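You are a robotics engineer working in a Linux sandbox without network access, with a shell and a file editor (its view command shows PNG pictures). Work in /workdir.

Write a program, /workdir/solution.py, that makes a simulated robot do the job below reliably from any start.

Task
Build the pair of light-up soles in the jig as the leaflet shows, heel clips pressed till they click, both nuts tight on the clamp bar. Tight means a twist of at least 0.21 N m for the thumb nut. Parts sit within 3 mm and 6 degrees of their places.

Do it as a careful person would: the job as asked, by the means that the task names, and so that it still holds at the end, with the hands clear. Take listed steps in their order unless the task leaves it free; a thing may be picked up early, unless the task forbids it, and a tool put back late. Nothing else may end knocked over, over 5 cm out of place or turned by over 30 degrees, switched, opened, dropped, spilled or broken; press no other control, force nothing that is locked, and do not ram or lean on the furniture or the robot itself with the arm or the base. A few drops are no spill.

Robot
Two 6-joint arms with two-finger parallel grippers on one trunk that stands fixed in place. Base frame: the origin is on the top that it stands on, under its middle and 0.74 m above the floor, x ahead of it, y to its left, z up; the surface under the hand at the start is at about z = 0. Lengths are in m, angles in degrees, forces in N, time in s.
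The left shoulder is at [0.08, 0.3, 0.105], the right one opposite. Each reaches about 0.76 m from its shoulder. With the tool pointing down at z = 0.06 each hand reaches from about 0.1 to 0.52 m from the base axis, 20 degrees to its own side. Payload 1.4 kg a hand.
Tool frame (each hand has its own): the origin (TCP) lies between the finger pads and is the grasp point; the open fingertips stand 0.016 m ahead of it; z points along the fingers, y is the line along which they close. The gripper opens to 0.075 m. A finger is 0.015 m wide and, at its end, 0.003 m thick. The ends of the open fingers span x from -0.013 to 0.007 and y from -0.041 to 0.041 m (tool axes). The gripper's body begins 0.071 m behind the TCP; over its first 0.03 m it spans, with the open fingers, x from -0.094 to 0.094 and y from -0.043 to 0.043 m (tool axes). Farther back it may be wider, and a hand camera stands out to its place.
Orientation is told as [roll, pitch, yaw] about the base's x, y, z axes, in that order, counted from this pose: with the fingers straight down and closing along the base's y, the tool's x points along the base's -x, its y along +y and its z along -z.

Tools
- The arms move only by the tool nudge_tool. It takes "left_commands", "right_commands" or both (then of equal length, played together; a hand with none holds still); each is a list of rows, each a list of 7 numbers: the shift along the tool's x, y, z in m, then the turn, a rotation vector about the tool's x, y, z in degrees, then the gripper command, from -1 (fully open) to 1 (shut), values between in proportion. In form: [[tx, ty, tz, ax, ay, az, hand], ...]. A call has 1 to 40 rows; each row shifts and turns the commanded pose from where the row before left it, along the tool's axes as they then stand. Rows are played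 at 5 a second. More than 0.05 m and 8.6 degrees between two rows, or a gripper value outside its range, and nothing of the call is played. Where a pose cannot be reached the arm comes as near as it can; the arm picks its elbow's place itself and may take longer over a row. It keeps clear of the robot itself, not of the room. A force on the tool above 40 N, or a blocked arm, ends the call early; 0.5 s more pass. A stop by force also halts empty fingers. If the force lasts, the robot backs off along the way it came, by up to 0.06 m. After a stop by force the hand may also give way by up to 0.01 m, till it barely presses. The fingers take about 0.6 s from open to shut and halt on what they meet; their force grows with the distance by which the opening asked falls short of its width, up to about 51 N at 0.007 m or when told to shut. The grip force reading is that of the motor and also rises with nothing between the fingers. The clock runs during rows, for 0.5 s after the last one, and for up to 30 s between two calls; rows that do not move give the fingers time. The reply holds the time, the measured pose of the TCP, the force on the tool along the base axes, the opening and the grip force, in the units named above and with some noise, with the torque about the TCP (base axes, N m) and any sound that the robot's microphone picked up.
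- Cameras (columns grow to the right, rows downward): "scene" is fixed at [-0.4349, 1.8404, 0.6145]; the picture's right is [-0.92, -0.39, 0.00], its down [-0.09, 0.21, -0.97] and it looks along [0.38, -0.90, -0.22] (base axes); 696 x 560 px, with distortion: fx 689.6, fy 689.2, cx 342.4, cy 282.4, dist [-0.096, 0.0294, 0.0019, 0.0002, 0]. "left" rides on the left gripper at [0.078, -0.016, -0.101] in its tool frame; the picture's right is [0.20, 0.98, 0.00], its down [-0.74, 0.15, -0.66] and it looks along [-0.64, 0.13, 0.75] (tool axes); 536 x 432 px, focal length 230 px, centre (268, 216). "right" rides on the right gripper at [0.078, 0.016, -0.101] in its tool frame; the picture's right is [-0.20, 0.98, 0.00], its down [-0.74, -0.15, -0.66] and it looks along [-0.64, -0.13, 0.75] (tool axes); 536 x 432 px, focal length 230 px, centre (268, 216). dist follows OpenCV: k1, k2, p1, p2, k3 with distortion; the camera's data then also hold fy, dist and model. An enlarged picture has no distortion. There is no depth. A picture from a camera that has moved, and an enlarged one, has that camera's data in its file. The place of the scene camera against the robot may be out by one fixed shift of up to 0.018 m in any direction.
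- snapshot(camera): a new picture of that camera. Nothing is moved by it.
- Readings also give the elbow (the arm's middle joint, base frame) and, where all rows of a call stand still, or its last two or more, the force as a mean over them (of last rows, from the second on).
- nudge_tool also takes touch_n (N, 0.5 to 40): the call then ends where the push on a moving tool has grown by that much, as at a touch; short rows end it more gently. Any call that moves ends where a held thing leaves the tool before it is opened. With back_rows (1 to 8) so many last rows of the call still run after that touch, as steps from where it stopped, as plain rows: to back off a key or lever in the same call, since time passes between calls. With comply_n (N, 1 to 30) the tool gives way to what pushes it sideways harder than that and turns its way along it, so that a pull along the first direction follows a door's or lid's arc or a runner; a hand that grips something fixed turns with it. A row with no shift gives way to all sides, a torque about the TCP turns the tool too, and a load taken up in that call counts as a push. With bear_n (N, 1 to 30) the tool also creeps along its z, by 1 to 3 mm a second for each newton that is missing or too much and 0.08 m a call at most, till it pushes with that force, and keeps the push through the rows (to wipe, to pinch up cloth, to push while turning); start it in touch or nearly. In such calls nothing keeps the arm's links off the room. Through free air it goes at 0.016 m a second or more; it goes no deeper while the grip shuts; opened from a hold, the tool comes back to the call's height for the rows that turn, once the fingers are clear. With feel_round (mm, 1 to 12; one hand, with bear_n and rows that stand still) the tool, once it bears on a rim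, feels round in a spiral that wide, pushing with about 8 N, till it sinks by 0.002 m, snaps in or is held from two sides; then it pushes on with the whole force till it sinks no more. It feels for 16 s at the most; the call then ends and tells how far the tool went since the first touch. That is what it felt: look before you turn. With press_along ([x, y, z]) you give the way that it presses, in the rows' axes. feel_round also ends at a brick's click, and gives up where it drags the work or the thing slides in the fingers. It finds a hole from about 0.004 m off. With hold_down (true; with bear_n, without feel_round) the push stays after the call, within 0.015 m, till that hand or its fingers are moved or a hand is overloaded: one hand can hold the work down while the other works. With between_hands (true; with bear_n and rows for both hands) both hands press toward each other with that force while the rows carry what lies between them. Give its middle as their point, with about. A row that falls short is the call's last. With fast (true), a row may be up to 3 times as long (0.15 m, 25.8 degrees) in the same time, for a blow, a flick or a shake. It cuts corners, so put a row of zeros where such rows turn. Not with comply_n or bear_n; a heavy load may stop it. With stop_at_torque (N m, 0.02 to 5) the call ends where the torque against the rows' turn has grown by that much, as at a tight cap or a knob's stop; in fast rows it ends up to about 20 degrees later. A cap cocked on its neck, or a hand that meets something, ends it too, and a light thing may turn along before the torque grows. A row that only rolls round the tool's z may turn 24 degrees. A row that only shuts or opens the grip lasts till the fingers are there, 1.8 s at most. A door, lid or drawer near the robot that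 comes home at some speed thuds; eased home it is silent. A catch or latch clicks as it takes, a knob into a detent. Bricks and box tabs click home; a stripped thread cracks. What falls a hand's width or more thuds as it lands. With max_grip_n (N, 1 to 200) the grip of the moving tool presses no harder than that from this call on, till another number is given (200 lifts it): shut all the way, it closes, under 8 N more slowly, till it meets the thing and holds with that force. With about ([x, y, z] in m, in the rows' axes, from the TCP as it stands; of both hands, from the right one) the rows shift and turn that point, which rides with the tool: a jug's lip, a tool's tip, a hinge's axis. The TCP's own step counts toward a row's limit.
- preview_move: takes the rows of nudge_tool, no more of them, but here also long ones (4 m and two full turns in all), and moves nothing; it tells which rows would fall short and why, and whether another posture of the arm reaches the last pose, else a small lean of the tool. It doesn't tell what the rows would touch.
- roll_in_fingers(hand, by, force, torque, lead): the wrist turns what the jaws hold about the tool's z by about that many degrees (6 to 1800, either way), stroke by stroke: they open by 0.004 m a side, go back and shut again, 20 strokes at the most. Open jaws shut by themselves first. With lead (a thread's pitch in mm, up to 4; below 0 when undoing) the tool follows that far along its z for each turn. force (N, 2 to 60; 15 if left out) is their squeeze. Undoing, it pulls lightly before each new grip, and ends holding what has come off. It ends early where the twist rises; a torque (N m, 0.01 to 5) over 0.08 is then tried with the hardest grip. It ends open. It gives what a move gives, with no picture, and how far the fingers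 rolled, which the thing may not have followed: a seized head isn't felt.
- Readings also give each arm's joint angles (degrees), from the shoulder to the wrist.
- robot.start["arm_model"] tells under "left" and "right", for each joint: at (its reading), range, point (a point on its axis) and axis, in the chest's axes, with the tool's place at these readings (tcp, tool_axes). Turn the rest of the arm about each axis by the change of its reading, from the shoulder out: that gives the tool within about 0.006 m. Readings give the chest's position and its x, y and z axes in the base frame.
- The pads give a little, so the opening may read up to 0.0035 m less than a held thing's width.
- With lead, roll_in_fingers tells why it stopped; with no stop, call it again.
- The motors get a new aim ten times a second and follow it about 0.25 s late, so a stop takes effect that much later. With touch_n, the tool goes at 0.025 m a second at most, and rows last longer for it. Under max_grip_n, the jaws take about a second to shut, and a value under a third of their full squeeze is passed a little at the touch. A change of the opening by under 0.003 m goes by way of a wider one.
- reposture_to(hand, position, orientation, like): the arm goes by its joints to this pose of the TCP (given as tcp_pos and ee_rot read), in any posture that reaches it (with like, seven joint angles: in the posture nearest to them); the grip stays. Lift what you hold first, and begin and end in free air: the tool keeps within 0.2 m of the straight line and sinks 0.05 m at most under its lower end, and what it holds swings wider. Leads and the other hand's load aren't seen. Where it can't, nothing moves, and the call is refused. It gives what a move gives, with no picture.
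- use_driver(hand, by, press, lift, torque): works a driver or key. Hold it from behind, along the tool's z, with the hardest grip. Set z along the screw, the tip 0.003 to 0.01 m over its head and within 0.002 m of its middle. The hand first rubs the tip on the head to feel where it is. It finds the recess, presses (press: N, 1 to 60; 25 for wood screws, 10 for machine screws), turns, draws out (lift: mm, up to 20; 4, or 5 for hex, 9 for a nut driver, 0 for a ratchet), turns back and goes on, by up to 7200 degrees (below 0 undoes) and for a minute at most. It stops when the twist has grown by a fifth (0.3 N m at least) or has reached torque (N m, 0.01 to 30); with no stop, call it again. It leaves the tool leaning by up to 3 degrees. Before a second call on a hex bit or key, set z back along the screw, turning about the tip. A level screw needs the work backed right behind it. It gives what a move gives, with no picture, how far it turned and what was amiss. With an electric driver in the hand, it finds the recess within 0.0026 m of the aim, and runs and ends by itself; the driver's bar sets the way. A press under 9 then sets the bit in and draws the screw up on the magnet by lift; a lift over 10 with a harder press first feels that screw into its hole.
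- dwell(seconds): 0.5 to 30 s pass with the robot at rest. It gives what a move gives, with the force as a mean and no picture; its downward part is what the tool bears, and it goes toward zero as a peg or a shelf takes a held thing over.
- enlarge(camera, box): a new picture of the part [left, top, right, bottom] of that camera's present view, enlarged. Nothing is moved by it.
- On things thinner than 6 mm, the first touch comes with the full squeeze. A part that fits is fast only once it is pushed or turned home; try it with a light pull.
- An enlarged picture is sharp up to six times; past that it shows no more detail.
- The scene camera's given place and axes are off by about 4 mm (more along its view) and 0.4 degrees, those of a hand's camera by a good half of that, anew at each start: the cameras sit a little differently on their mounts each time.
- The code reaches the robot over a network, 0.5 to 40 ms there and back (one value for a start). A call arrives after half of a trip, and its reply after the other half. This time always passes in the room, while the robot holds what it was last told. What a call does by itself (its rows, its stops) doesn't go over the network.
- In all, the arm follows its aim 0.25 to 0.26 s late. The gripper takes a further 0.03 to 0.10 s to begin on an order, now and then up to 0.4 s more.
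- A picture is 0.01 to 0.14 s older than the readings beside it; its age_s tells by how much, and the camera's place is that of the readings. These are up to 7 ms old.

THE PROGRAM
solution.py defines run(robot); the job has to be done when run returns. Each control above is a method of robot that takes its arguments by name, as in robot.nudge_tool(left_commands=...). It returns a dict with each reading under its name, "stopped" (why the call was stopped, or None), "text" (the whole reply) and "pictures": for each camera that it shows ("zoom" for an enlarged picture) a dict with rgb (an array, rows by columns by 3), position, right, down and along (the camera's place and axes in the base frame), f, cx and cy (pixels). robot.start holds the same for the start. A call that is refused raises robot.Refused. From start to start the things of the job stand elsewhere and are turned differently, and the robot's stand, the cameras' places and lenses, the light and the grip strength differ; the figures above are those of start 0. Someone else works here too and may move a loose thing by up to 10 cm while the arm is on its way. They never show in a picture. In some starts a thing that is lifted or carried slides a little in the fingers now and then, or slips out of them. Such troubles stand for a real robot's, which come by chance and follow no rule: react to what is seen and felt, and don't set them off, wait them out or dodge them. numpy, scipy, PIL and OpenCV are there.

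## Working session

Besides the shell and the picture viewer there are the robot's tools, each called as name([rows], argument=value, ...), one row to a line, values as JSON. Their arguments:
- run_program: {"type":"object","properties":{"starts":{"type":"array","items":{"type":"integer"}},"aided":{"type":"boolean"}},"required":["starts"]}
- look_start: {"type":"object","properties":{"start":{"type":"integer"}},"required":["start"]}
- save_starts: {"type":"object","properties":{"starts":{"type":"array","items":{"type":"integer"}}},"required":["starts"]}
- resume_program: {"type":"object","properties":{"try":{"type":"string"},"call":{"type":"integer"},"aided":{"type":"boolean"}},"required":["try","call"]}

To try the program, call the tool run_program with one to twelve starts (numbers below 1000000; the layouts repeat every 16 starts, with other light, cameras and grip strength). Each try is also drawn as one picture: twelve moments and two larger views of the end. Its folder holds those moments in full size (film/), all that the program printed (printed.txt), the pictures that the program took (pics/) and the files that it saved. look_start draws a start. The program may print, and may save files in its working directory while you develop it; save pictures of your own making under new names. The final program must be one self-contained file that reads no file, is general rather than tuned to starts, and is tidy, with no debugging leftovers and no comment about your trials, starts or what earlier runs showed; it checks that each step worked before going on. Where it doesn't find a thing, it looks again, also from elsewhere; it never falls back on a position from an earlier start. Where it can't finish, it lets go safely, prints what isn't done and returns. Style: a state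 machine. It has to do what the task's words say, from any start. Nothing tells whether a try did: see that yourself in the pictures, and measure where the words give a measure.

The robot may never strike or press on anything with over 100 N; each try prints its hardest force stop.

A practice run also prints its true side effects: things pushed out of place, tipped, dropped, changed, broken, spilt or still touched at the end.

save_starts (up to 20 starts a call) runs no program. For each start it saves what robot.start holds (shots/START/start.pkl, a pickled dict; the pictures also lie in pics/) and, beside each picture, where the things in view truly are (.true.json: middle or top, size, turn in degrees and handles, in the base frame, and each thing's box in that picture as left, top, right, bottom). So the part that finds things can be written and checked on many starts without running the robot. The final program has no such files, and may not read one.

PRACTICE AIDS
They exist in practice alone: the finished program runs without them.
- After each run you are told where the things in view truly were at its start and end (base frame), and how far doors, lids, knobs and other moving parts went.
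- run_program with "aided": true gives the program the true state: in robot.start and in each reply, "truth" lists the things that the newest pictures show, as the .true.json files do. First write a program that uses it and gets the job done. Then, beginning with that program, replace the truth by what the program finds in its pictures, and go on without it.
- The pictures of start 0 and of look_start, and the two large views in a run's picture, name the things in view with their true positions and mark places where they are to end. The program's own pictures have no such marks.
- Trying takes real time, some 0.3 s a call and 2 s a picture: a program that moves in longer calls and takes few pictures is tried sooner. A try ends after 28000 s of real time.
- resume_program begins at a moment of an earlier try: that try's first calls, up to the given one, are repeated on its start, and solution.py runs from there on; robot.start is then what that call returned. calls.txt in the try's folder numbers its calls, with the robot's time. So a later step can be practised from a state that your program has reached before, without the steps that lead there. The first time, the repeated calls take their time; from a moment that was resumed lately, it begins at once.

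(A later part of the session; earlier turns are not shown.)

```bash
cd /workdir; cat src/d*.py src/e*.py
```

```text
# ---------------------------------------------------------------------------------------- arms
# Poses of a hand are those of its grip frame: the origin lies between the fingertips, z points
# back along the fingers, y is the way they close and x points away from the camera.

GRIP = pose(TOOL_DOWN, (0, 0, 16.3 * MM))
WIDE_OPEN = 75 * MM
JOINTS = [0, 1, 3, 4, 5, 6]
UPRIGHT = np.array([0, 0, 90, 90, 90, 0]) * DEG


class Linkage:
    """The joints of an arm as the robot describes them."""

    def __init__(self, start, hand):
        model, chest = start["arm_model"][hand], np.array(start["chest position"])
        self.zero = np.array(model["at"])[JOINTS] * DEG
        self.limits = np.array(model["range"])[JOINTS] * DEG
        self.points = np.array(model["point"])[JOINTS] + chest
        self.axes = unit(np.array(model["axis"], float)[JOINTS])
        self.end = pose(nearest_rotation(np.transpose(model["tool_axes"])),
                        np.array(model["tcp"]) + chest) @ GRIP
        self.end, self.points, self.axes = self.chain(UPRIGHT)
        self.zero, self.foot = UPRIGHT, self.points[0] * [1, 1, 0]
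        self.senses = np.sign(self.axes[range(6), [2, 1, 1, 1, 0, 2]])
        self.wrist = np.array([self.points[5, 0], self.foot[1], self.points[4, 2]])
        places = np.vstack([self.points[1:4], self.wrist]) - self.foot
        self.shoulder = places[0, 0] + 1j * places[0, 2]
        self.links = np.diff(places[:, 0] + 1j * places[:, 2])

    def chain(self, joints):
        """The grip frame and the joints' points and axes."""
        frame, points, axes = np.eye(4), [], []
        for point, axis, angle in zip(self.points, self.axes, joints - self.zero):
            points.append(apply(frame, point))
            axes.append(frame[:3, :3] @ axis)
            rotation = turn(axis * angle)
            frame = frame @ pose(rotation, point - rotation @ point)
        return frame @ self.end, np.array(points), np.array(axes)

    def slopes(self, joints, point):
        """How a point of the hand shifts and turns with each joint."""
        _, points, axes = self.chain(joints)
        return np.c_[np.cross(axes, point - points), axes].T

    def solve(self, frames):
        """The joint angles, elbow up, for a frame or a stack of them, and whether they exist."""
        rotation = frames[..., :3, :3] @ self.end[:3, :3].T
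        wrist = frames[..., :3, 3] + rotation @ (self.wrist - self.end[:3, 3]) - self.foot
        swing = np.arctan2(wrist[..., 1], wrist[..., 0])
        cos, sin = np.cos(swing)[..., None], np.sin(swing)[..., None]
        ahead = cos * rotation[..., 0, :] + sin * rotation[..., 1, :]
        aside = cos * rotation[..., 1, :] - sin * rotation[..., 0, :]
        pitch = np.arctan2(ahead[..., 2], rotation[..., 2, 2])
        upper, fore, drop = self.links
        span = (np.hypot(wrist[..., 0], wrist[..., 1]) + 1j * wrist[..., 2]
                - drop * np.exp(-1j * pitch) - self.shoulder)
        bend = (abs(upper) ** 2 + abs(span) ** 2 - abs(fore) ** 2) / (2 * abs(upper) * abs(span))
        rise = np.angle(span) + np.arccos(np.clip(bend, -1, 1))
        shoulder = np.angle(upper) - rise
        elbow = np.angle(fore) - np.angle(span - abs(upper) * np.exp(1j * rise))
        joints = UPRIGHT + self.senses * np.stack([
            swing, shoulder, elbow - shoulder, pitch - elbow,
            -np.arcsin(np.clip(aside[..., 2], -1, 1)), np.arctan2(aside[..., 0], aside[..., 1])], -1)
        return joints, np.abs(bend) < 0.99

    def joints_at(self, frame):
        """As `solve`, refined so that `chain` gives the same frame back."""
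        joints = self.solve(frame)[0]
        miss = difference(self.chain(joints)[0], frame)
        return joints + np.linalg.lstsq(self.slopes(joints, frame[:3, 3]), miss, rcond=1e-2)[0]


class Calibration:
    """Learns how far a hand truly is from where the motors say, from things seen lying level.

    The unknowns are six joint offsets, the give of four joints under the arm's weight, the height
    and tilt of the arm's foot, a shift and turn of the hand, and the place and yaw of each
    landmark: a thing that has not moved between its sightings.
    """
    OFFSETS, GIVE, FOOT, HAND = slice(0, 6), slice(6, 10), slice(10, 13), slice(13, 19)
    PLAY = np.array([0.1, 0.05, 0.05, 0.08, 0.08, 0.08]) * DEG

    def __init__(self, linkage):
        self.linkage, self.landmarks, self.anchor = linkage, [], np.eye(4)
        self.values = np.r_[np.zeros(6), np.array([0.07, 0, 0.65, 0.7]) * DEG,
                            -2 * MM, 0, -0.7 * DEG, np.zeros(6)]
        self.spread = np.diag(np.square(np.r_[
            np.array([0.3, 0.7, 0.8, 3, 2, 2, 0.08, 0.15, 0.15, 0.25]) * DEG,
            3 * MM, 0.5 * DEG, 0.8 * DEG, np.array([1, 1, 1]) * MM, np.full(3, 0.3 * DEG)]))

    def torques(self, joints):
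        frame, points, axes = self.linkage.chain(joints)
        masses = np.array([points[2], points[3], apply(frame, [0, 0, 0.106])])
        weights = np.array([[0.7, 0.4, 1], [0, 0.4, 1], [0, 0, 1], [0, 0, 1]])
        levers = weights @ masses - weights.sum(1)[:, None] * points[1:5]
        return np.sum(np.cross(levers, -9.81 * UP) * axes[1:5], 1)

    def errors(self, joints, values):
        return values[self.OFFSETS] + np.r_[0, values[self.GIVE] * self.torques(joints), 0]

    def ends(self, values):
        """What comes before the first joint and after the last one."""
        foot = pose(None, self.linkage.foot)
        lean = moved(np.eye(4), np.r_[0, 0, values[self.FOOT], 0])
        return self.anchor @ foot @ lean @ inverse(foot), moved(np.eye(4), values[self.HAND])

    def true_frame(self, joints, values=None):
        values = self.values if values is None else values
        before, after = self.ends(values)
        return before @ self.linkage.chain(joints + self.errors(joints, values))[0] @ after

    def joints_for(self, frame):
        """The joint readings at which the hand truly has this pose."""
        before, after = self.ends(self.values)
        joints = self.linkage.joints_at(inverse(before) @ frame @ inverse(after))
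        return joints - self.errors(joints - self.values[self.OFFSETS], self.values)

    def room(self, frames):
        """How far the joints, true and as read, stay from their limits at these true poses."""
        before, after = self.ends(self.values)
        joints, reached = self.linkage.solve(inverse(before) @ frames @ inverse(after))
        errors, doubt = self.values[self.OFFSETS], 2 * np.sqrt(np.diag(self.spread)[self.OFFSETS])
        low = self.linkage.limits[:, 0] + np.maximum(errors + doubt, 0)
        high = self.linkage.limits[:, 1] + np.minimum(errors - doubt, 0)
        return np.where(reached, np.minimum(joints - low, high - joints).min(-1), -np.pi)

    def slopes(self, joints, values, point):
        """How a point of the hand truly shifts and turns with each unknown."""
        point = apply(inverse(self.anchor), point)
        by_joint = self.linkage.slopes(joints + self.errors(joints, values), point)
        frame, level = inverse(self.anchor) @ self.true_frame(joints, values), np.eye(3)[:2]
        return np.c_[by_joint, by_joint[:, 1:5] * self.torques(joints), np.r_[UP, 0, 0, 0],
                     np.c_[np.cross(level, point - self.linkage.foot), level].T,
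                     np.r_[frame[:3, :3], np.zeros((3, 3))],
                     np.c_[np.cross(frame[:3, :3].T, point - frame[:3, 3]), frame[:3, :3].T].T,
                     np.zeros((6, 3 * len(self.landmarks)))]

    def slot(self, landmark):
        return self.HAND.stop + 3 * self.landmarks.index(landmark) + np.arange(3)

    def place(self, landmark, height):
        x, y, yaw = self.values[self.slot(landmark)]
        return flat_pose(x, y, height, yaw)

    def forget(self, landmark):
        if landmark in self.landmarks:
            keep = np.delete(np.arange(len(self.values)), self.slot(landmark))
            self.values, self.spread = self.values[keep], self.spread[np.ix_(keep, keep)]
            self.landmarks.remove(landmark)

    def learn(self, joints, seen, spread, height, landmark):
        """Takes in a thing's pose in the grip frame; False if that does not fit what is known."""
        guess = self.true_frame(joints) @ seen
        if landmark not in self.landmarks:
            self.landmarks.append(landmark)
            self.values = np.r_[self.values, guess[:2, 3], yaw_of(guess)]
            self.spread = block_diag(self.spread, 0.01 * np.eye(3))
        slot = self.slot(landmark)
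        axes, play = np.kron(np.eye(2), guess[:3, :3]), self.linkage.slopes(joints, guess[:3, 3])
        noise = (2 * axes @ spread @ axes.T + (play * self.PLAY ** 2) @ play.T
                 + np.diag(np.square([0.3 * MM] * 3 + [0.06 * DEG] * 3)))
        values = self.values
        for _ in range(2):
            frame = self.true_frame(joints, values) @ seen
            x, y, yaw = values[slot]
            yaw = yaw_of(frame) - wrap(yaw_of(frame) - yaw, np.pi)
            slopes = self.slopes(joints, values, frame[:3, 3])
            slopes[[0, 1, 5], slot] = -1
            miss = difference(flat_pose(x, y, height, yaw), frame)
            surprise = slopes @ (values - self.values) - miss
            weight = np.linalg.inv(slopes @ self.spread @ slopes.T + noise)
            gain = self.spread @ slopes.T @ weight
            values = self.values + gain @ surprise
        if surprise @ weight @ surprise > 35:
            return False
        self.values, self.spread = values, self.spread - gain @ slopes @ self.spread
        return True


ONE_STEP = np.repeat([8 * MM, 4 * DEG], 3)


class Trouble(Exception):
    """A step did not work out; the state machine decides how to go on."""


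def finger_sections(gap):
    """Corners of the slices of both fingers, from the tips back, in the grip frame."""
    slices = [(0, 6, 3), (14, 19, 5.5), (27, 30, 7.6), (68, 70, 26), (80, 80, 30)]
    return [np.array([[(x, side * (gap / MM / 2 + y), z) for x in (-5.8, far) for y in (-1, thick)]
                      for z, far, thick in slices]) * MM for side in (1, -1)]


@functools.lru_cache(maxsize=200)
def hand_points(gap):
    """Points spread over the outside of a hand and its camera, in the grip frame."""
    points, shares = [], np.linspace(0, 1, 8)[:, None, None]
    for slices in finger_sections(gap + 3 * MM):
        for low, high in zip(slices, slices[1:]):
            for corners in np.linspace(low, high, 3, endpoint=False):
                points += list(corners[:2] + shares * (corners[2:] - corners[:2]))
    body = [(x, y, z) for x in (-10, 25, 60, 98) for y in (-65, -20, 20, 65) for z in (87, 160)]
    camera = [(x, y, z) for x, z in ((-97, 103), (-111, 121)) for y in (-42, -20, 0, 20, 42)]
    return np.vstack(points + [np.array(body + camera) * MM])


def told_pose(shot):
    axes = np.transpose([shot["right"], shot["down"], shot["along"]])
    return pose(nearest_rotation(axes), shot["position"])


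class View:
    """Pictures that a hand took from one place."""

    def __init__(self, hand, joints):
        self.hand, self.joints, self.pictures = hand, joints, []

    @property
    def frame(self):
        return self.hand.calibration.true_frame(self.joints)

    @property
    def camera(self):
        return self.frame @ self.hand.mount


class Hand:
    """One arm with its gripper and camera. Poses given to it and by it are true ones."""

    def __init__(self, robot, name):
        self.robot, self.name, self.side = robot, name, 1 if name == "left" else -1
        self.linkage = Linkage(robot.start, name)
        self.calibration = Calibration(self.linkage)
        self.opening, self.bench = WIDE_OPEN, np.array([80.0, 120.0, 130.0])
        self.load = self.hold = None
        self.sounds = ""
        self.read(robot.start)
        self.aim = self.reading
        self.mount = self.told_mount = inverse(self.reading) @ told_pose(robot.start["pictures"][name])

    def read(self, reply):
        angles = Rotation.from_euler("xyz", reply[self.name + "_ee_rot"], degrees=True)
        self.reading = pose(angles.as_matrix() @ TOOL_DOWN, reply[self.name + "_tcp_pos"]) @ GRIP
        self.joints = self.linkage.joints_at(self.reading)
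        self.gap = reply[self.name + "_finger_gap"]
        self.force = np.array(reply[self.name + "_ft_force"])
        self.twist = reply[self.name + "_torque"][2]
        self.sounds += reply.get("heard") or ""
        return reply

    @property
    def frame(self):
        return self.calibration.true_frame(self.joints)

    @property
    def facing(self):
        """The yaw of the hand when its wrist is not rolled."""
        return self.joints[0] * self.linkage.senses[0]

    @property
    def foot(self):
        return apply(self.calibration.anchor, self.linkage.foot)

    def reading_for(self, frame):
        return self.linkage.chain(self.calibration.joints_for(frame))[0]

    def rows_to(self, aims):
        """The rows of a call that leads through some motor poses."""
        rows, grip = [], np.clip(1 - 2 * self.opening / WIDE_OPEN, -1, 1)
        for before, aim in zip([self.aim] + aims, aims):
            step = GRIP @ inverse(before) @ aim @ inverse(GRIP)
            rows.append([float(value) for value in (*step[:3, 3], *turn_vector(step) / DEG, grip)])
        return {self.name + "_commands": rows}

    def play(self, aims, rest=0, **options):
        """Sends the hand through motor poses in one call and gives the reply."""
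        reply = self.read(self.robot.nudge_tool(**self.rows_to(aims + aims[-1:] * rest), **options))
        self.aim = aims[-1]
        lag = difference(self.aim, self.reading)
        yielded = reply["stopped"] or "bear_n" in options or "comply_n" in options
        if yielded or "out of reach" in reply["text"]:
            self.aim = self.reading
        elif not options:
            self.aim = moved(self.aim, 0.25 * lag)
        return reply

    def follow(self, path, pace, rest):
        """Plays a dense path of motor poses, easing in and out, at `pace` metres a row."""
        steps = np.array([difference(a, b) for a, b in zip(path, path[1:])])
        lengths = np.maximum(np.linalg.norm(steps[:, :3], axis=1) / pace,
                             np.linalg.norm(steps[:, 3:], axis=1) / min(7 * DEG, pace * 4))
        marks = np.r_[0, np.cumsum(lengths + 1e-9)]
        count = int(marks[-1] * 1.2) + 2
        speeds = np.minimum(np.minimum(np.arange(count), np.arange(count)[::-1]) + 0.7, 2.5)
        speeds = np.ones(count) if count < 14 else speeds
        aims = []
        for mark in np.cumsum(speeds) / speeds.sum() * marks[-1]:
            i = min(np.searchsorted(marks, mark) - 1, len(steps) - 1)
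            aims.append(moved(path[i], steps[i] * (mark - marks[i]) / (marks[i + 1] - marks[i])))
        for first in range(0, count, 36):
            reply = self.play(aims[first:first + 36], rest if first + 36 >= count else 0)
            if reply["stopped"]:
                raise Trouble(f"the {self.name} arm was stopped: {reply['stopped']}")
        miss = difference(path[-1], self.reading)
        if np.linalg.norm(miss[:3]) > 15 * MM or np.linalg.norm(miss[3:]) > 7 * DEG:
            raise Trouble(f"the {self.name} arm did not get to its goal")

    def travel(self, *frames, pace=30 * MM, rest=2):
        """Goes through poses by even turns of the joints."""
        joints, path = self.linkage.joints_at(self.aim), [self.aim]
        for frame in frames:
            goal = self.calibration.joints_for(frame)
            count = int(np.abs(goal - joints).max() / (4 * DEG)) + 1
            path += [self.linkage.chain(joints + (goal - joints) * (i + 1) / count)[0]
                     for i in range(count)]
            joints = goal
        self.follow(path, pace, rest)

    def slide(self, *frames, pace=12 * MM, rest=1):
        """Goes through poses on straight lines."""
        self.follow([self.aim] + [self.reading_for(frame) for frame in frames], pace, rest)

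    def settle(self, frame, level=0.6 * MM, height=0.8 * MM, angle=0.5 * DEG, tries=6):
        """Edges the hand to a pose against the joints' friction."""
        for _ in range(tries):
            miss = difference(self.frame, frame)
            if (np.linalg.norm(miss[:2]) < level and abs(miss[2]) < height
                    and np.linalg.norm(miss[3:]) < angle):
                return
            self.play([moved(self.aim, 0.8 * miss.clip(-ONE_STEP, ONE_STEP))], rest=1)

    def press(self, force, rows=4, **options):
        """Lets the hand creep along its fingers till it bears on something."""
        for _ in range(4):
            reply = self.play([self.aim] * rows, bear_n=force, **options)
            if reply["stopped"]:
                raise Trouble(f"the {self.name} arm was stopped: {reply['stopped']}")
            if options or self.force @ self.reading[:3, 2] > 0.5 * force:
                break
        return reply

    def wiggle(self, radius, sway, force):
        """Bears on something and circles once, so that a part on a rim finds its way in."""
        angles = np.pi + np.arange(9) * np.pi / 4
        steps = [[radius * np.cos(a), radius * np.sin(a), 0, 0, 0, sway * np.sin(2 * a)] for a in angles]
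        self.play([moved(self.aim, step) for step in steps] + [self.aim], bear_n=force)

    def roll_to(self, yaw, centre, step, **options):
        """Rolls about an upright axis, `step` a row. Tells whether the call was stopped."""
        sweep = wrap(yaw - self.facing) - wrap(yaw_of(self.frame) - self.facing)
        shares = np.linspace(1, 0, int(abs(sweep) / step) + 2)[1:37]
        aims = [self.reading_for(flat_pose(*centre, yaw - share * sweep)) for share in shares]
        return bool(self.play(aims, **options)["stopped"])

    def release(self, gap):
        """Takes the weight off the load and lets go of it."""
        self.play([self.aim @ flat_pose(0, 0, 2 * MM)])
        self.open(gap)
        self.load = None

    def open(self, gap):
        self.opening = min(gap, WIDE_OPEN)
        self.play([self.aim] * 2)

    def shut(self, force=200):
        self.opening = 0.0
        self.play([self.aim] * 2, max_grip_n=force)

    def picture(self, shot):
        picture = Picture(shot, self.bench)
        to_camera = inverse(self.mount)
        for slices in finger_sections(self.gap):
            for low, high in zip(slices, slices[1:]):
                picture.cover(apply(to_camera, np.vstack([low, high])), 0.006)
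        body = [(x, y, z) for x in (-14, 100) for y in (-75, 75) for z in (75, 120)]
        picture.cover(apply(to_camera, np.array(body) * MM), 0.01)
        return picture

    def view(self):
        shot = self.robot.snapshot(camera=self.name)["pictures"][self.name]
        colour = bench_colour(shot["rgb"])
        self.bench = self.bench if colour is None else colour
        view = View(self, self.linkage.joints_at(told_pose(shot) @ inverse(self.told_mount)))
        view.pictures.append(self.picture(shot))
        return view

    def enlarge(self, view, points):
        """Adds an enlarged picture of some points to a view that was just taken."""
        wide = view.pictures[0]
        pixels = wide.project(apply(inverse(view.camera), points)).clip(0, wide.size)
        size = wide.size * np.clip(((np.ptp(pixels, axis=0) + 24) / wide.size).max(), 0.2, 1)
        corner = np.clip((pixels.min(0) + pixels.max(0) - size) / 2, 0, wide.size - size)
        box = [int(value) for value in (*corner, *(corner + size))]
        view.pictures.append(
            self.picture(self.robot.enlarge(camera=self.name, box=box)["pictures"]["zoom"]))

    def find_mount(self, views):
        """Learns where the camera truly sits from where it sees the open fingers."""
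        pivot, steps = inverse(self.told_mount), []
        for view in views:
            picture = copy.copy(view.pictures[0])
            picture.free = np.ones_like(picture.free)
            fit = fit_edges([picture], [(SHAPES["fingers", 0], pivot)], pivot,
                            [3 * MM] * 3 + [0.15 * DEG] * 3, 5 * MM)
            steps.append(np.r_[fit.support, fit.step])
        best = sorted(steps, key=lambda step: -step[0])[:max(3, len(steps) // 3)]
        self.mount = inverse(pivot @ moved(np.eye(4), np.median(best, 0)[1:]))

    def polar(self, swing, reach, height, lean=0.0):
        """A pose given from the arm's foot; `swing` counts outward, away from the other arm."""
        return (flat_pose(*self.foot, self.side * swing)
                @ pose(turn([0, -lean, 0]), (reach, 0, height)))

    def clears_itself(self, frame):
        """Whether the hand can come down to a pose without meeting its own arm."""
        if np.linalg.norm((frame @ [0, 0, 0.13, 1])[:2] - self.foot[:2]) > 0.19:
            return True
        outside = shifted(frame, unit((frame[:3, 3] - self.foot) * [1, 1, 0]) * 0.1)
        frames = [outside, frame @ flat_pose(0, 0, 45 * MM), shifted(frame, -3 * MM * frame[:3, 0]), frame]
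        rows = self.rows_to([self.reading_for(frame) for frame in frames])
        return "robot's body" not in self.robot.preview_move(**rows)["text"]

    def within_reach(self, frame):
        """The pose, leant and rolled back as little as the joints' limits ask for."""
        outward = unit((frame[:3, 3] - self.foot) * [1, 1, 0])
        roll = self.linkage.solve(frame)[0][5] * self.linkage.senses[5]
        for rolled in (frame, frame @ flat_pose(0, 0, 0, np.clip(roll, -100 * DEG, 100 * DEG) - roll)):
            leant = np.array([moved(rolled, np.r_[0, 0, 0, np.cross(outward, UP) * lean])
                              for lean in sorted(np.arange(-20, 50, 2) * DEG, key=abs)])
            reached = self.calibration.room(leant) > 1.5 * DEG
            if reached.any():
                return leant[reached.argmax()]
        raise Trouble(f"the {self.name} arm cannot reach {frame[:3, 3].round(2)}")

    def outline(self):
        """Points on the hand and on what it holds, in the grip frame."""
        points = hand_points(round(max(self.gap, self.opening), 3))
        if self.load is None:
            return points
        edges = self.load.shape.edges[::4, :3] * [MM, MM, 0]
        return np.vstack([points, apply(self.hold, edges)])

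    def raised(self, frame, height):
        """The pose drawn back along the fingers till hand and load are at a height."""
        for _ in range(2):
            rise = max(0.0, height - apply(frame, self.outline())[:, 2].min())
            frame = self.within_reach(shifted(frame, frame[:3, 2] * rise / frame[2, 2]))
        return frame

    def drawn_in(self, frame):
        outward = (frame[:3, 3] - self.foot) * [1, 1, 0]
        return self.within_reach(shifted(frame, unit(outward) * min(0, 0.3 - np.linalg.norm(outward))))

    def swept(self, frames):
        """Points that hand and load pass on the way through some poses."""
        joints = [self.linkage.solve(inverse(self.calibration.anchor) @ frame)[0] for frame in frames]
        path = [self.calibration.anchor @ self.linkage.chain(between)[0]
                for start, end in zip(joints, joints[1:])
                for between in np.linspace(start, end, int(np.abs(end - start).max() / (2 * DEG)) + 2)]
        outline = self.outline()
        return np.vstack([apply(frame, outline) for frame in path])
```

```bash
cd /workdir; cat src/f*.py src/g*.py src/h*.py
```

```text
# ------------------------------------------------------------------------------------ the bench

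STAND_TOP = 18 * MM
SOLES = ("outsole", "midsole", "insole")
SYMMETRY = {"light module": np.pi, "arch shank": np.pi, "gel pad": np.pi, "clamp bar": np.pi,
            "thumb nut": 10 * DEG}
COUNTS = {"jig": 1, "outsole": 2, "midsole": 2, "insole": 2, "clamp bar": 1, "light module": 2,
          "arch shank": 2, "gel pad": 2, "heel clip": 2, "thumb nut": 2}
SIGHTINGS = {"outsole": 3, "midsole": 3, "clamp bar": 2, "jig": 4, "insole": 1, "heel clip": 1,
             "gel pad": 1, "light module": 1, "arch shank": 1, "thumb nut": 1}


class Thing:
    """A part or the jig. Once a part is built in, it has a `base` and a `seat`: its pose on it."""

    def __init__(self, name, side, frame, merit=0.0):
        self.name, self.side, self.frame, self.merit = name, side, frame, merit
        self.shape, self.lies_level = SHAPES[name, side], True
        self.base = self.seat = None
        self.failures = collections.Counter()

    def corners(self, frame=None):
        outline = self.shape.outline * MM
        points = [np.c_[outline, np.full(len(outline), z)] for z in (0, self.shape.height)]
        return apply(self.frame if frame is None else frame, np.vstack(points))

    def distance(self, point):
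        return np.linalg.norm(self.frame[:2, 3] - point[:2])

    def matches(self, other):
        turned = wrap(yaw_of(self.frame) - yaw_of(other.frame), SYMMETRY.get(self.name, 2 * np.pi))
        return (self.name, self.side) == (other.name, other.side) and abs(turned) < 20 * DEG


def sides_of(name):
    return (1, -1) if name in SOLES else (0,)


def level_of(name, frame):
    """The height of what a loose thing lies on."""
    return STAND_TOP if name == "insole" and frame[2, 3] > STAND_TOP / 2 else 0.0


def shown_share(view, thing):
    points = apply(inverse(view.camera) @ thing.frame, thing.shape.edges[:, :3] * MM)
    return view.pictures[0].shows(view.pictures[0].project(points)).mean()


def measure(view, thing, reach, shifts=()):
    """Fits a loose thing to a view, starting from its pose; gives the fit and the pose seen."""
    tilt = np.clip(2 * np.sqrt(view.hand.calibration.spread[3, 3]), 1.5 * DEG, 4 * DEG)
    tilt = tilt if thing.lies_level else 10 * DEG
    start = inverse(view.camera) @ thing.frame
    doubt = [10 * MM, 10 * MM, 0.15 * tilt - 2 * MM, tilt, tilt, 8 * DEG]
    fit = fit_with_care(view.pictures, [(thing.shape, start)], start, doubt, reach, shifts=shifts)
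    return fit, view.hand.mount @ fit.frame


def take_in(view, thing, fit, seen):
    """Lets a thing that lies level teach the arm, and notes where it is."""
    calibration, level = view.hand.calibration, level_of(thing.name, view.frame @ seen)
    thing.lies_level = calibration.learn(view.joints, seen, fit.spread, level, thing)
    thing.frame = calibration.place(thing, level) if thing.lies_level else view.frame @ seen
    thing.merit = fit.support


def recognise(view, name, centre, leeway, level=0.0, sides=None, axis=None):
    """The best sighting (thing, fit, pose seen) of a kind of thing near a point, or None."""
    picture, camera, trials = view.pictures[0], view.camera, []
    period = SYMMETRY.get(name, 2 * np.pi)
    for side in sides or sides_of(name):
        shape = SHAPES[name, side]
        step = np.clip(7 * MM / shape.radius, 3 * DEG, 10 * DEG)
        angles = np.arange(0, period, step)
        if axis is not None:
            angles = angles[np.abs(wrap(angles - axis, np.pi)) < 13 * DEG]
        matches = match_outline(picture, camera, shape, centre, level, leeway, angles)
        score, frame = max(matches, key=lambda match: match[0])
        trials.append((score, side, frame))
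        turned = [match for match in matches if abs(wrap(yaw_of(match[1]) - yaw_of(frame))) > 2]
        if turned and (name in SOLES or name == "jig"):
            score, frame = max(turned, key=lambda match: match[0])
            trials.append((score, side, frame))
    sightings = []
    for score, side, frame in trials:
        thing = Thing(name, side, frame)
        if score > 0.25 and shown_share(view, thing) > 0.5:
            fit, seen = measure(view, thing, 7 * MM if thing.shape.radius > 50 * MM else 3 * MM)
            if 0.45 < fit.support < 0.93:
                thing.frame = flat_pose(*(view.frame @ seen)[:2, 3], level, yaw_of(view.frame @ seen))
                fit, seen = max((fit, seen), measure(view, thing, 4 * MM), key=lambda pair: pair[0].support)
            sightings.append((thing, fit, seen))
    best = max(sightings, key=lambda sighting: sighting[1].support, default=None)
    return best if best and best[1].support > 0.7 else None


def rim_of(pixels):
    """The pixels that lie just around a patch."""
    return (pixels[:, None] + 2 * np.array([(1, 1), (1, -1), (-1, 1), (-1, -1)])).reshape(-1, 2)


def candidates(view, name, level, bench_around):
    """Where a kind of thing may lie in a view: distance, middle and direction of its length."""
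    picture, camera, shape = view.pictures[0], view.camera, SHAPES[name, sides_of(name)[0]]
    height = level + shape.height * 0.7
    for pixels, around in blobs(picture, shape.colour):
        points = on_plane(picture, camera, pixels[::1 + len(pixels) // 3000], height)[:, :2]
        centre, size, angle = cv2.minAreaRect(points.astype(np.float32))
        distance = np.linalg.norm(centre - camera[:2, 3])
        fits = 1.1 < max(size) / shape.radius < 2.4 + 20 * MM / shape.radius
        whole, large = picture.shows(rim_of(pixels), 1).all(), shape.radius > 50 * MM
        if distance < 0.42 and fits and around >= bench_around and (whole or large):
            slender = large and max(size) > 1.7 * min(size) and name != "jig"
            axis = (angle + 90 * (size[1] > size[0])) * DEG if slender else None
            yield distance + 0.2 * (not whole), np.array(centre), axis


def find_all(views, name, repeats, level, bench_around=0.25):
    """The things of a kind that some views show, each measured in the best few of them."""
    shape, things, tried = SHAPES[name, sides_of(name)[0]], [], []
    near = min(shape.radius + 10 * MM, 35 * MM)
    ranked = [(*candidate, view) for view in views
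              for candidate in candidates(view, name, level, bench_around)]
    for _, centre, axis, view in sorted(ranked, key=lambda candidate: candidate[0]):
        tries = [found for place, found in tried if np.linalg.norm(place - centre) < near]
        if sum(tries) >= repeats or len(tries) >= repeats + 3:
            continue
        sighting = recognise(view, name, centre, max(10 * MM, shape.radius / 2), level, axis=axis)
        tried.append((centre, bool(sighting)))
        if sighting:
            thing, fit, seen = sighting
            thing.frame = view.frame @ seen
            known = next((other for other in things if other.distance(thing.frame[:3, 3]) < near), None)
            if known is None:
                take_in(view, thing, fit, seen)
                things.append(thing)
            elif known.matches(thing):
                view.hand.calibration.learn(view.joints, seen, fit.spread, level, known)
                known.merit = max(known.merit, fit.support)
            elif fit.support > known.merit:
                take_in(view, thing, fit, seen)
                things[things.index(known)] = thing
    return things


def join_worlds(hand, own, common):
    """Shifts and turns one arm's world so that its things fall on those the other arm saw."""
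    pairs = [(thing, other) for thing in own for other in common
             if thing.matches(other) and thing.distance(other.frame[:3, 3]) < 50 * MM
             and thing.lies_level and other.lies_level]
    if len(pairs) < 2:
        return
    source, goal = (np.array([complex(*pair[k].frame[:2, 3]) for pair in pairs]) for k in (0, 1))
    weights = np.ones(len(pairs))
    for _ in range(5):
        start, end = np.average(source, weights=weights), np.average(goal, weights=weights)
        spin = unit_phase(np.sum(weights * (goal - end) * np.conj(source - start)) + 0.003)
        weights = 1 / (1 + (np.abs(end + spin * (source - start) - goal) / (3 * MM)) ** 2)
    shift = end - spin * start
    hand.calibration.anchor = flat_pose(shift.real, shift.imag, 0, np.angle(spin))
    for thing in own:
        thing.frame = hand.calibration.anchor @ thing.frame


def unit_phase(number):
    return number / abs(number)


class Bench:
    """The things of the job and a height map of what else stands on the bench."""
    CELL, CORNER, CELLS = 3 * MM, np.array([-0.05, -1.05]), (310, 700)
    CLUTTER, LEAFLET_SLOPE, LEAFLET_TOP = 50 * MM, 1.5, 0.26

    def __init__(self, things, views):
        self.things = things
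        self.jig = next(thing for thing in things if thing.name == "jig")
        grid = self.CORNER + np.stack(np.indices(self.CELLS), -1) * self.CELL
        hidden = np.ones(self.CELLS, np.uint8)
        for view in views:
            picture = view.pictures[0]
            points = apply(inverse(view.camera), np.dstack([grid, np.zeros(self.CELLS)]))
            pixels = picture.project(points).clip(-99, 9000).astype(np.float32)
            bare = cv2.erode(picture.bare & picture.free, np.ones((3, 3)))
            close = (points[..., 2] > 0.03) & (np.linalg.norm(points, axis=2) < 0.55)
            hidden[close & (cv2.remap(bare, pixels, None, cv2.INTER_NEAREST) > 0)] = 0
        for thing in things:
            self.paint(hidden, thing.corners(), 0, margin=12 * MM)
        hidden = cv2.morphologyEx(hidden, cv2.MORPH_OPEN, np.ones((3, 3)))
        self.fixed = hidden.astype(np.float32) * self.CLUTTER
        behind = grid - self.jig.frame[:2, 3]
        sheet = cv2.morphologyEx(hidden, cv2.MORPH_OPEN, np.ones((21, 21)))
        sheet = cv2.dilate(sheet, np.ones((13, 13))) & hidden
        sheet &= (behind[..., 0] > 0.1) & (np.abs(behind[..., 1]) < 0.35)
        depth = np.cumsum(np.maximum.accumulate(sheet), 0) * self.CELL
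        slope = np.minimum(depth * self.LEAFLET_SLOPE + 4 * MM, self.LEAFLET_TOP)
        self.fixed = np.where(depth > 0, slope, self.fixed).astype(np.float32)
        for thing in things:
            self.note_stand(thing)

    def note_stand(self, thing):
        if thing.lies_level and level_of(thing.name, thing.frame) > 0:
            self.paint(self.fixed, thing.corners(), STAND_TOP - 3 * MM, margin=6 * MM)

    def add(self, thing):
        """Takes in a part that was found later on, and may have been charted as clutter."""
        cleared = self.fixed.copy()
        self.paint(cleared, thing.corners(), 0, margin=25 * MM)
        self.fixed = np.where(self.fixed == np.float32(self.CLUTTER), cleared, self.fixed)
        self.things.append(thing)
        self.note_stand(thing)

    def paint(self, chart, points, value, margin=0.0):
        cells = (points[:, 1::-1] - self.CORNER[::-1]) / self.CELL
        hull = cv2.convexHull(cells.round().astype(np.int32))
        cv2.fillConvexPoly(chart, hull, float(value))
        cv2.polylines(chart, [hull], True, float(value), max(1, int(2 * margin / self.CELL)))

    def heights(self, without=None, margin=0.0):
        """How high things stand over each cell."""
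        chart, slabs = self.fixed.copy(), []
        for thing in self.things:
            if thing is not without:
                slabs += [apply(thing.frame, np.c_[loop, np.full(len(loop), top)] * MM)
                          for loop, _, top in thing.shape.layers]
        for slab in sorted(slabs, key=lambda slab: slab[:, 2].max()):
            self.paint(chart, slab, slab[:, 2].max(), margin)
        return np.maximum(chart, self.fixed)

    def look_up(self, chart, points):
        cells = ((points[..., :2] - self.CORNER) / self.CELL).round().astype(int)
        cells = cells.clip(0, np.array(self.CELLS) - 1)
        return chart[cells[..., 0], cells[..., 1]]

    def headroom(self, chart, points):
        """How far the lowest of some points stays above what stands under it."""
        return (points[..., 2] - self.look_up(chart, points)).min(-1)

    def elbow_room(self, chart):
        """For each cell the distance to the nearest one that is not bare bench."""
        return cv2.distanceTransform((chart <= 0).astype(np.uint8), cv2.DIST_L2, 3) * self.CELL


# -------------------------------------------------------------------------------------- grasps

BAR_GRIP = 56.0


class Grasp:
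    """A way to hold a part: the grip frame in the part's frame.

    A `fine` grasp is good for fitting the part; the others serve only to bring it nearer.
    """

    def __init__(self, place, yaw, lean, width, fine, cost):
        x, y, height = place
        if height > 0:
            height = max(height, 2.5 + 5.5 * abs(np.sin(lean)))
        self.frame = flat_pose(x * MM, y * MM, height * MM, yaw) @ pose(turn([0, -lean, 0]))
        self.width, self.fine, self.label = width * MM, fine, (x, y, yaw)
        self.cost = cost + (lean / (12 * DEG)) ** 2 + 2 * (lean != 0)

    def fits(self, gap):
        """Whether shut fingers with this gap can be holding the part."""
        return max(self.width - 7 * MM, 0.5 * MM) < gap < self.width + 5 * MM


def off_bench(frame):
    """A pose of the hand, raised if need be so that the fingertips clear the bench."""
    lowest = frame[2, 3] - 6 * MM * abs(frame[2, 0])
    return shifted(frame, max(0.0, 0.6 * MM - lowest) * UP)


def breadth(outline, yaw, offset=0.0):
    """Where fingers that close across `yaw`, `offset` off the middle, meet an outline."""
    ends = np.vstack([outline, outline[:1]]) @ turn([0, 0, yaw])[:2, :2]
    dense = np.vstack([np.linspace(a, b, int(np.linalg.norm(b - a)) + 2) for a, b in zip(ends, ends[1:])])
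    across = dense[np.abs(dense[:, 0] - offset) < 5.5, 1]
    return turn([0, 0, yaw])[:2, :2] @ [offset, (across.max() + across.min()) / 2], np.ptp(across)


def grasps_of(name, side):
    outline, grasps = SHAPES[name, side].outline, []

    def add(point, height, yaw, width, fine, cost, steepest):
        for lean in np.r_[0, -10, -20, -28, 8:steepest + 1:4] * DEG:
            grasps.append(Grasp((*point, height), yaw, lean, width, fine and lean == 0, cost))

    def add_pinches(loop, wall, height, cost, steepest):
        for at, along in loop:
            middle = at + wall / 2 * np.array([-along[1], along[0]])
            for way in (1, -1):
                add(middle, height, np.arctan2(*way * along[::-1]), wall, False, cost, steepest)

    tangents = list(zip(outline, unit(np.gradient(outline, axis=0))))
    if name in SOLES:
        height = {"outsole": 3.0, "midsole": 10.0, "insole": -1.0}[name]
        for offset, yaw in itertools.product((-18, -52, 5), (0, np.pi)):
            point, width = breadth(outline, 0, offset)
            add(point, height, yaw, width, offset == -18, 4 * (offset != -18), 28)
        point, width = breadth(outline, 0, -18)
        wall = {"outsole": 2.6, "midsole": 19.5}.get(name)
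        for yaw, flank in itertools.product((0, np.pi), (1, -1) if wall else ()):
            add(point + [0, flank * (width - wall) / 2], height + 2.5, yaw, wall, False, 6, 28)
        if name == "outsole":
            add_pinches(tangents[1::22], wall, height + 2.5, 9, 12)
    elif name == "clamp bar":
        for yaw in (0, np.pi):
            add((-BAR_GRIP * np.cos(yaw), 0), 3.0, yaw, breadth(outline, 0)[1], True, 0, 20)
            for offset in (0, BAR_GRIP * np.cos(yaw), 90, -90):
                add((offset, 0), 3.0, yaw, breadth(outline, 0)[1], False, abs(offset) / 15, 20)
    elif name == "heel clip":
        point, width = breadth(outline, 0, 12)
        for yaw in (0, np.pi):
            add(point, 7.0, yaw, width, True, 0, 48)
        add_pinches(tangents[6:len(outline) // 2 - 5:3], 2.8, 11.0, 3, 48)
    else:
        for yaw in np.arange(0, 360, 10) * DEG:
            askew = 0 if name == "thumb nut" else abs(wrap(yaw, np.pi / 2)) / DEG
            width = breadth(outline, yaw)[1]
            add((0, 0), 5.5, yaw, width, askew < 1, (askew > 1) * 2 + askew / 6 + width / 10, 48)
    return grasps


GRASPS = {key: grasps_of(*key) for key in SHAPES if key[0] not in ("jig", "fingers")}


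class Move:
    """One hand takes a part with a grasp and puts it at `goal`: its seat or a spot on the bench."""

    def __init__(self, hand, thing, grasp, gap, cost):
        self.hand, self.thing, self.grasp, self.gap, self.cost = hand, thing, grasp, gap, cost
        self.goal = self.base = self.seat = None
        self.final = False


class Planner:
    """Chooses the hand, the grasp and, where one move is not enough, a spot to set a part down."""
    BACK_OFF = pose(None, (0, 0, 18 * MM))

    def __init__(self, bench, hands, main):
        self.bench, self.hands, self.main = bench, hands, main

    def room(self, hand, frames):
        room = hand.calibration.room
        return np.minimum(room(frames), room(frames @ self.BACK_OFF))

    def free_gap(self, chart, frame, width):
        """How wide the fingers may open at a pose without the hand touching anything; or None."""
        for spare in (18 * MM, 12 * MM, 8 * MM):
            gap = min(width + spare, WIDE_OPEN)
            points = hand_points(gap)
            points = np.vstack([points, points + [0, 0, 25 * MM], points + [0, 0, 50 * MM]])
            if self.bench.headroom(chart, apply(off_bench(frame), points)) > 0:
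                return gap
        return None

    def picks(self, hand, thing, chart, grasps):
        """The moves that can begin with one of these grasps, the easiest first."""
        frames = thing.frame @ np.array([grasp.frame for grasp in grasps])
        moves = []
        for grasp, frame, room in zip(grasps, frames, self.room(hand, frames)):
            gap = self.free_gap(chart, frame, grasp.width) if room > 1 * DEG else None
            if gap:
                tight = max(0, 16 - (gap - grasp.width) / MM) / 2 + max(0, 4 - room / DEG)
                cost = grasp.cost + tight + 6 * thing.failures[hand.name, grasp.label]
                moves.append(Move(hand, thing, grasp, gap, cost))
        moves = sorted(moves, key=lambda move: move.cost)
        able = (move for move in moves if hand.clears_itself(thing.frame @ move.grasp.frame))
        return list(itertools.islice(able, 40))

    def fitting_grasps(self, thing, seat):
        """The fine grasps with which the main hand can put a part on its seat, and in what pose."""
        period, options = SYMMETRY.get(thing.name, 2 * np.pi), []
        goals = np.array([seat @ flat_pose(0, 0, 0, yaw) for yaw in np.arange(0, 6.28, period)])
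        for grasp in GRASPS[thing.name, thing.side]:
            if grasp.fine:
                frames = goals @ grasp.frame
                roll = np.abs(self.main.linkage.solve(frames)[0][:, 5])
                room = self.room(self.main, frames)
                strain = roll + 12 * np.maximum(0, 7 * DEG - room)
                strain[(room <= 0) | (roll > 112 * DEG)] = np.inf
                if strain.min() < np.inf:
                    options.append((grasp, goals[strain.argmin()]))
        if not options:
            raise Trouble(f"no hand reaches the place of the {thing.name}")
        return options

    def spots(self, thing, chart):
        """Poses on bare bench where a part has room, with what speaks against each."""
        space = self.bench.elbow_room(chart)
        centres = np.stack(np.meshgrid(np.arange(0.14, 0.56, 0.016), np.arange(-0.7, 0.71, 0.016)), -1)
        centres = centres[self.bench.look_up(space, centres) > 22 * MM]
        for hand in self.hands:
            centres = centres[np.linalg.norm(centres - hand.foot[:2], axis=1) > 0.2]
        outline = cv2.convexHull((thing.shape.outline * MM).astype(np.float32))[:, 0]
        outline = outline[::1 + len(outline) // 24]
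        frames, costs = [], []
        for yaw in np.arange(0, 2 * np.pi, 15 * DEG):
            frame = flat_pose(0, 0, 0, yaw)
            spare = self.bench.look_up(space, centres[:, None] + outline @ frame[:2, :2].T).min(1)
            fits = spare > 8 * MM
            frames.append(np.tile(frame, (fits.sum(), 1, 1)))
            frames[-1][:, :2, 3] = centres[fits]
            costs.append(np.maximum(0, 30 - spare[fits] / MM) / 5)
        return np.concatenate(frames), np.concatenate(costs)

    def set_down(self, moves, options):
        """The best of some moves, bound for a spot from which the main hand can take the part on."""
        chart = self.bench.heights(without=moves[0].thing)
        spots, costs = self.spots(moves[0].thing, chart)
        onward = [grasp for grasp, _ in options][::1 + len(options) // 5]
        handy = np.array([self.room(self.main, spots @ grasp.frame) > 5 * DEG for grasp in onward])
        middle = np.array([self.bench.jig.frame[0, 3], 0.25 * self.main.foot[1]])
        distances = np.linalg.norm(spots[:, :2, 3] - middle, axis=1)
        costs = costs + np.where(handy.any(0), 6 * distances, 100 + 66 * distances)

        def is_free(spot, grasp):
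            return self.free_gap(chart, spot @ grasp.frame, grasp.width) is not None

        choices = []
        for move in moves:
            reached = np.flatnonzero(self.room(move.hand, spots @ move.grasp.frame) > 4 * DEG)
            for i in reached[np.argsort(costs[reached])][:600:3]:
                next_grasps = [grasp for grasp, able in zip(onward, handy[:, i]) if able]
                if is_free(spots[i], move.grasp) and (
                        not next_grasps or any(is_free(spots[i], grasp) for grasp in next_grasps)):
                    move.goal, move.final = spots[i], False
                    choices.append((move.cost + costs[i], move))
                    break
        if not choices:
            raise Trouble(f"there is no room to set the {moves[0].thing.name} down")
        return min(choices, key=lambda choice: choice[0])[1]

    def plan(self, thing, place):
        """The next move that brings a loose part to its place, or nearer to it."""
        chart = self.bench.heights(without=thing)
        options = self.fitting_grasps(thing, place)
        direct = self.picks(self.main, thing, chart, [grasp for grasp, _ in options])
        if direct and thing.failures[self.main.name, direct[0].grasp.label] < 2:
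            direct[0].goal, direct[0].final = dict(options)[direct[0].grasp], True
            return direct[0]
        moves = []
        for hand in self.hands:
            picks = self.picks(hand, thing, chart, GRASPS[thing.name, thing.side])
            moves += picks[:6] + picks[6::4]
        if not moves:
            raise Trouble(f"no hand can take the {thing.name} from where it lies")
        return self.set_down(moves, options)
```

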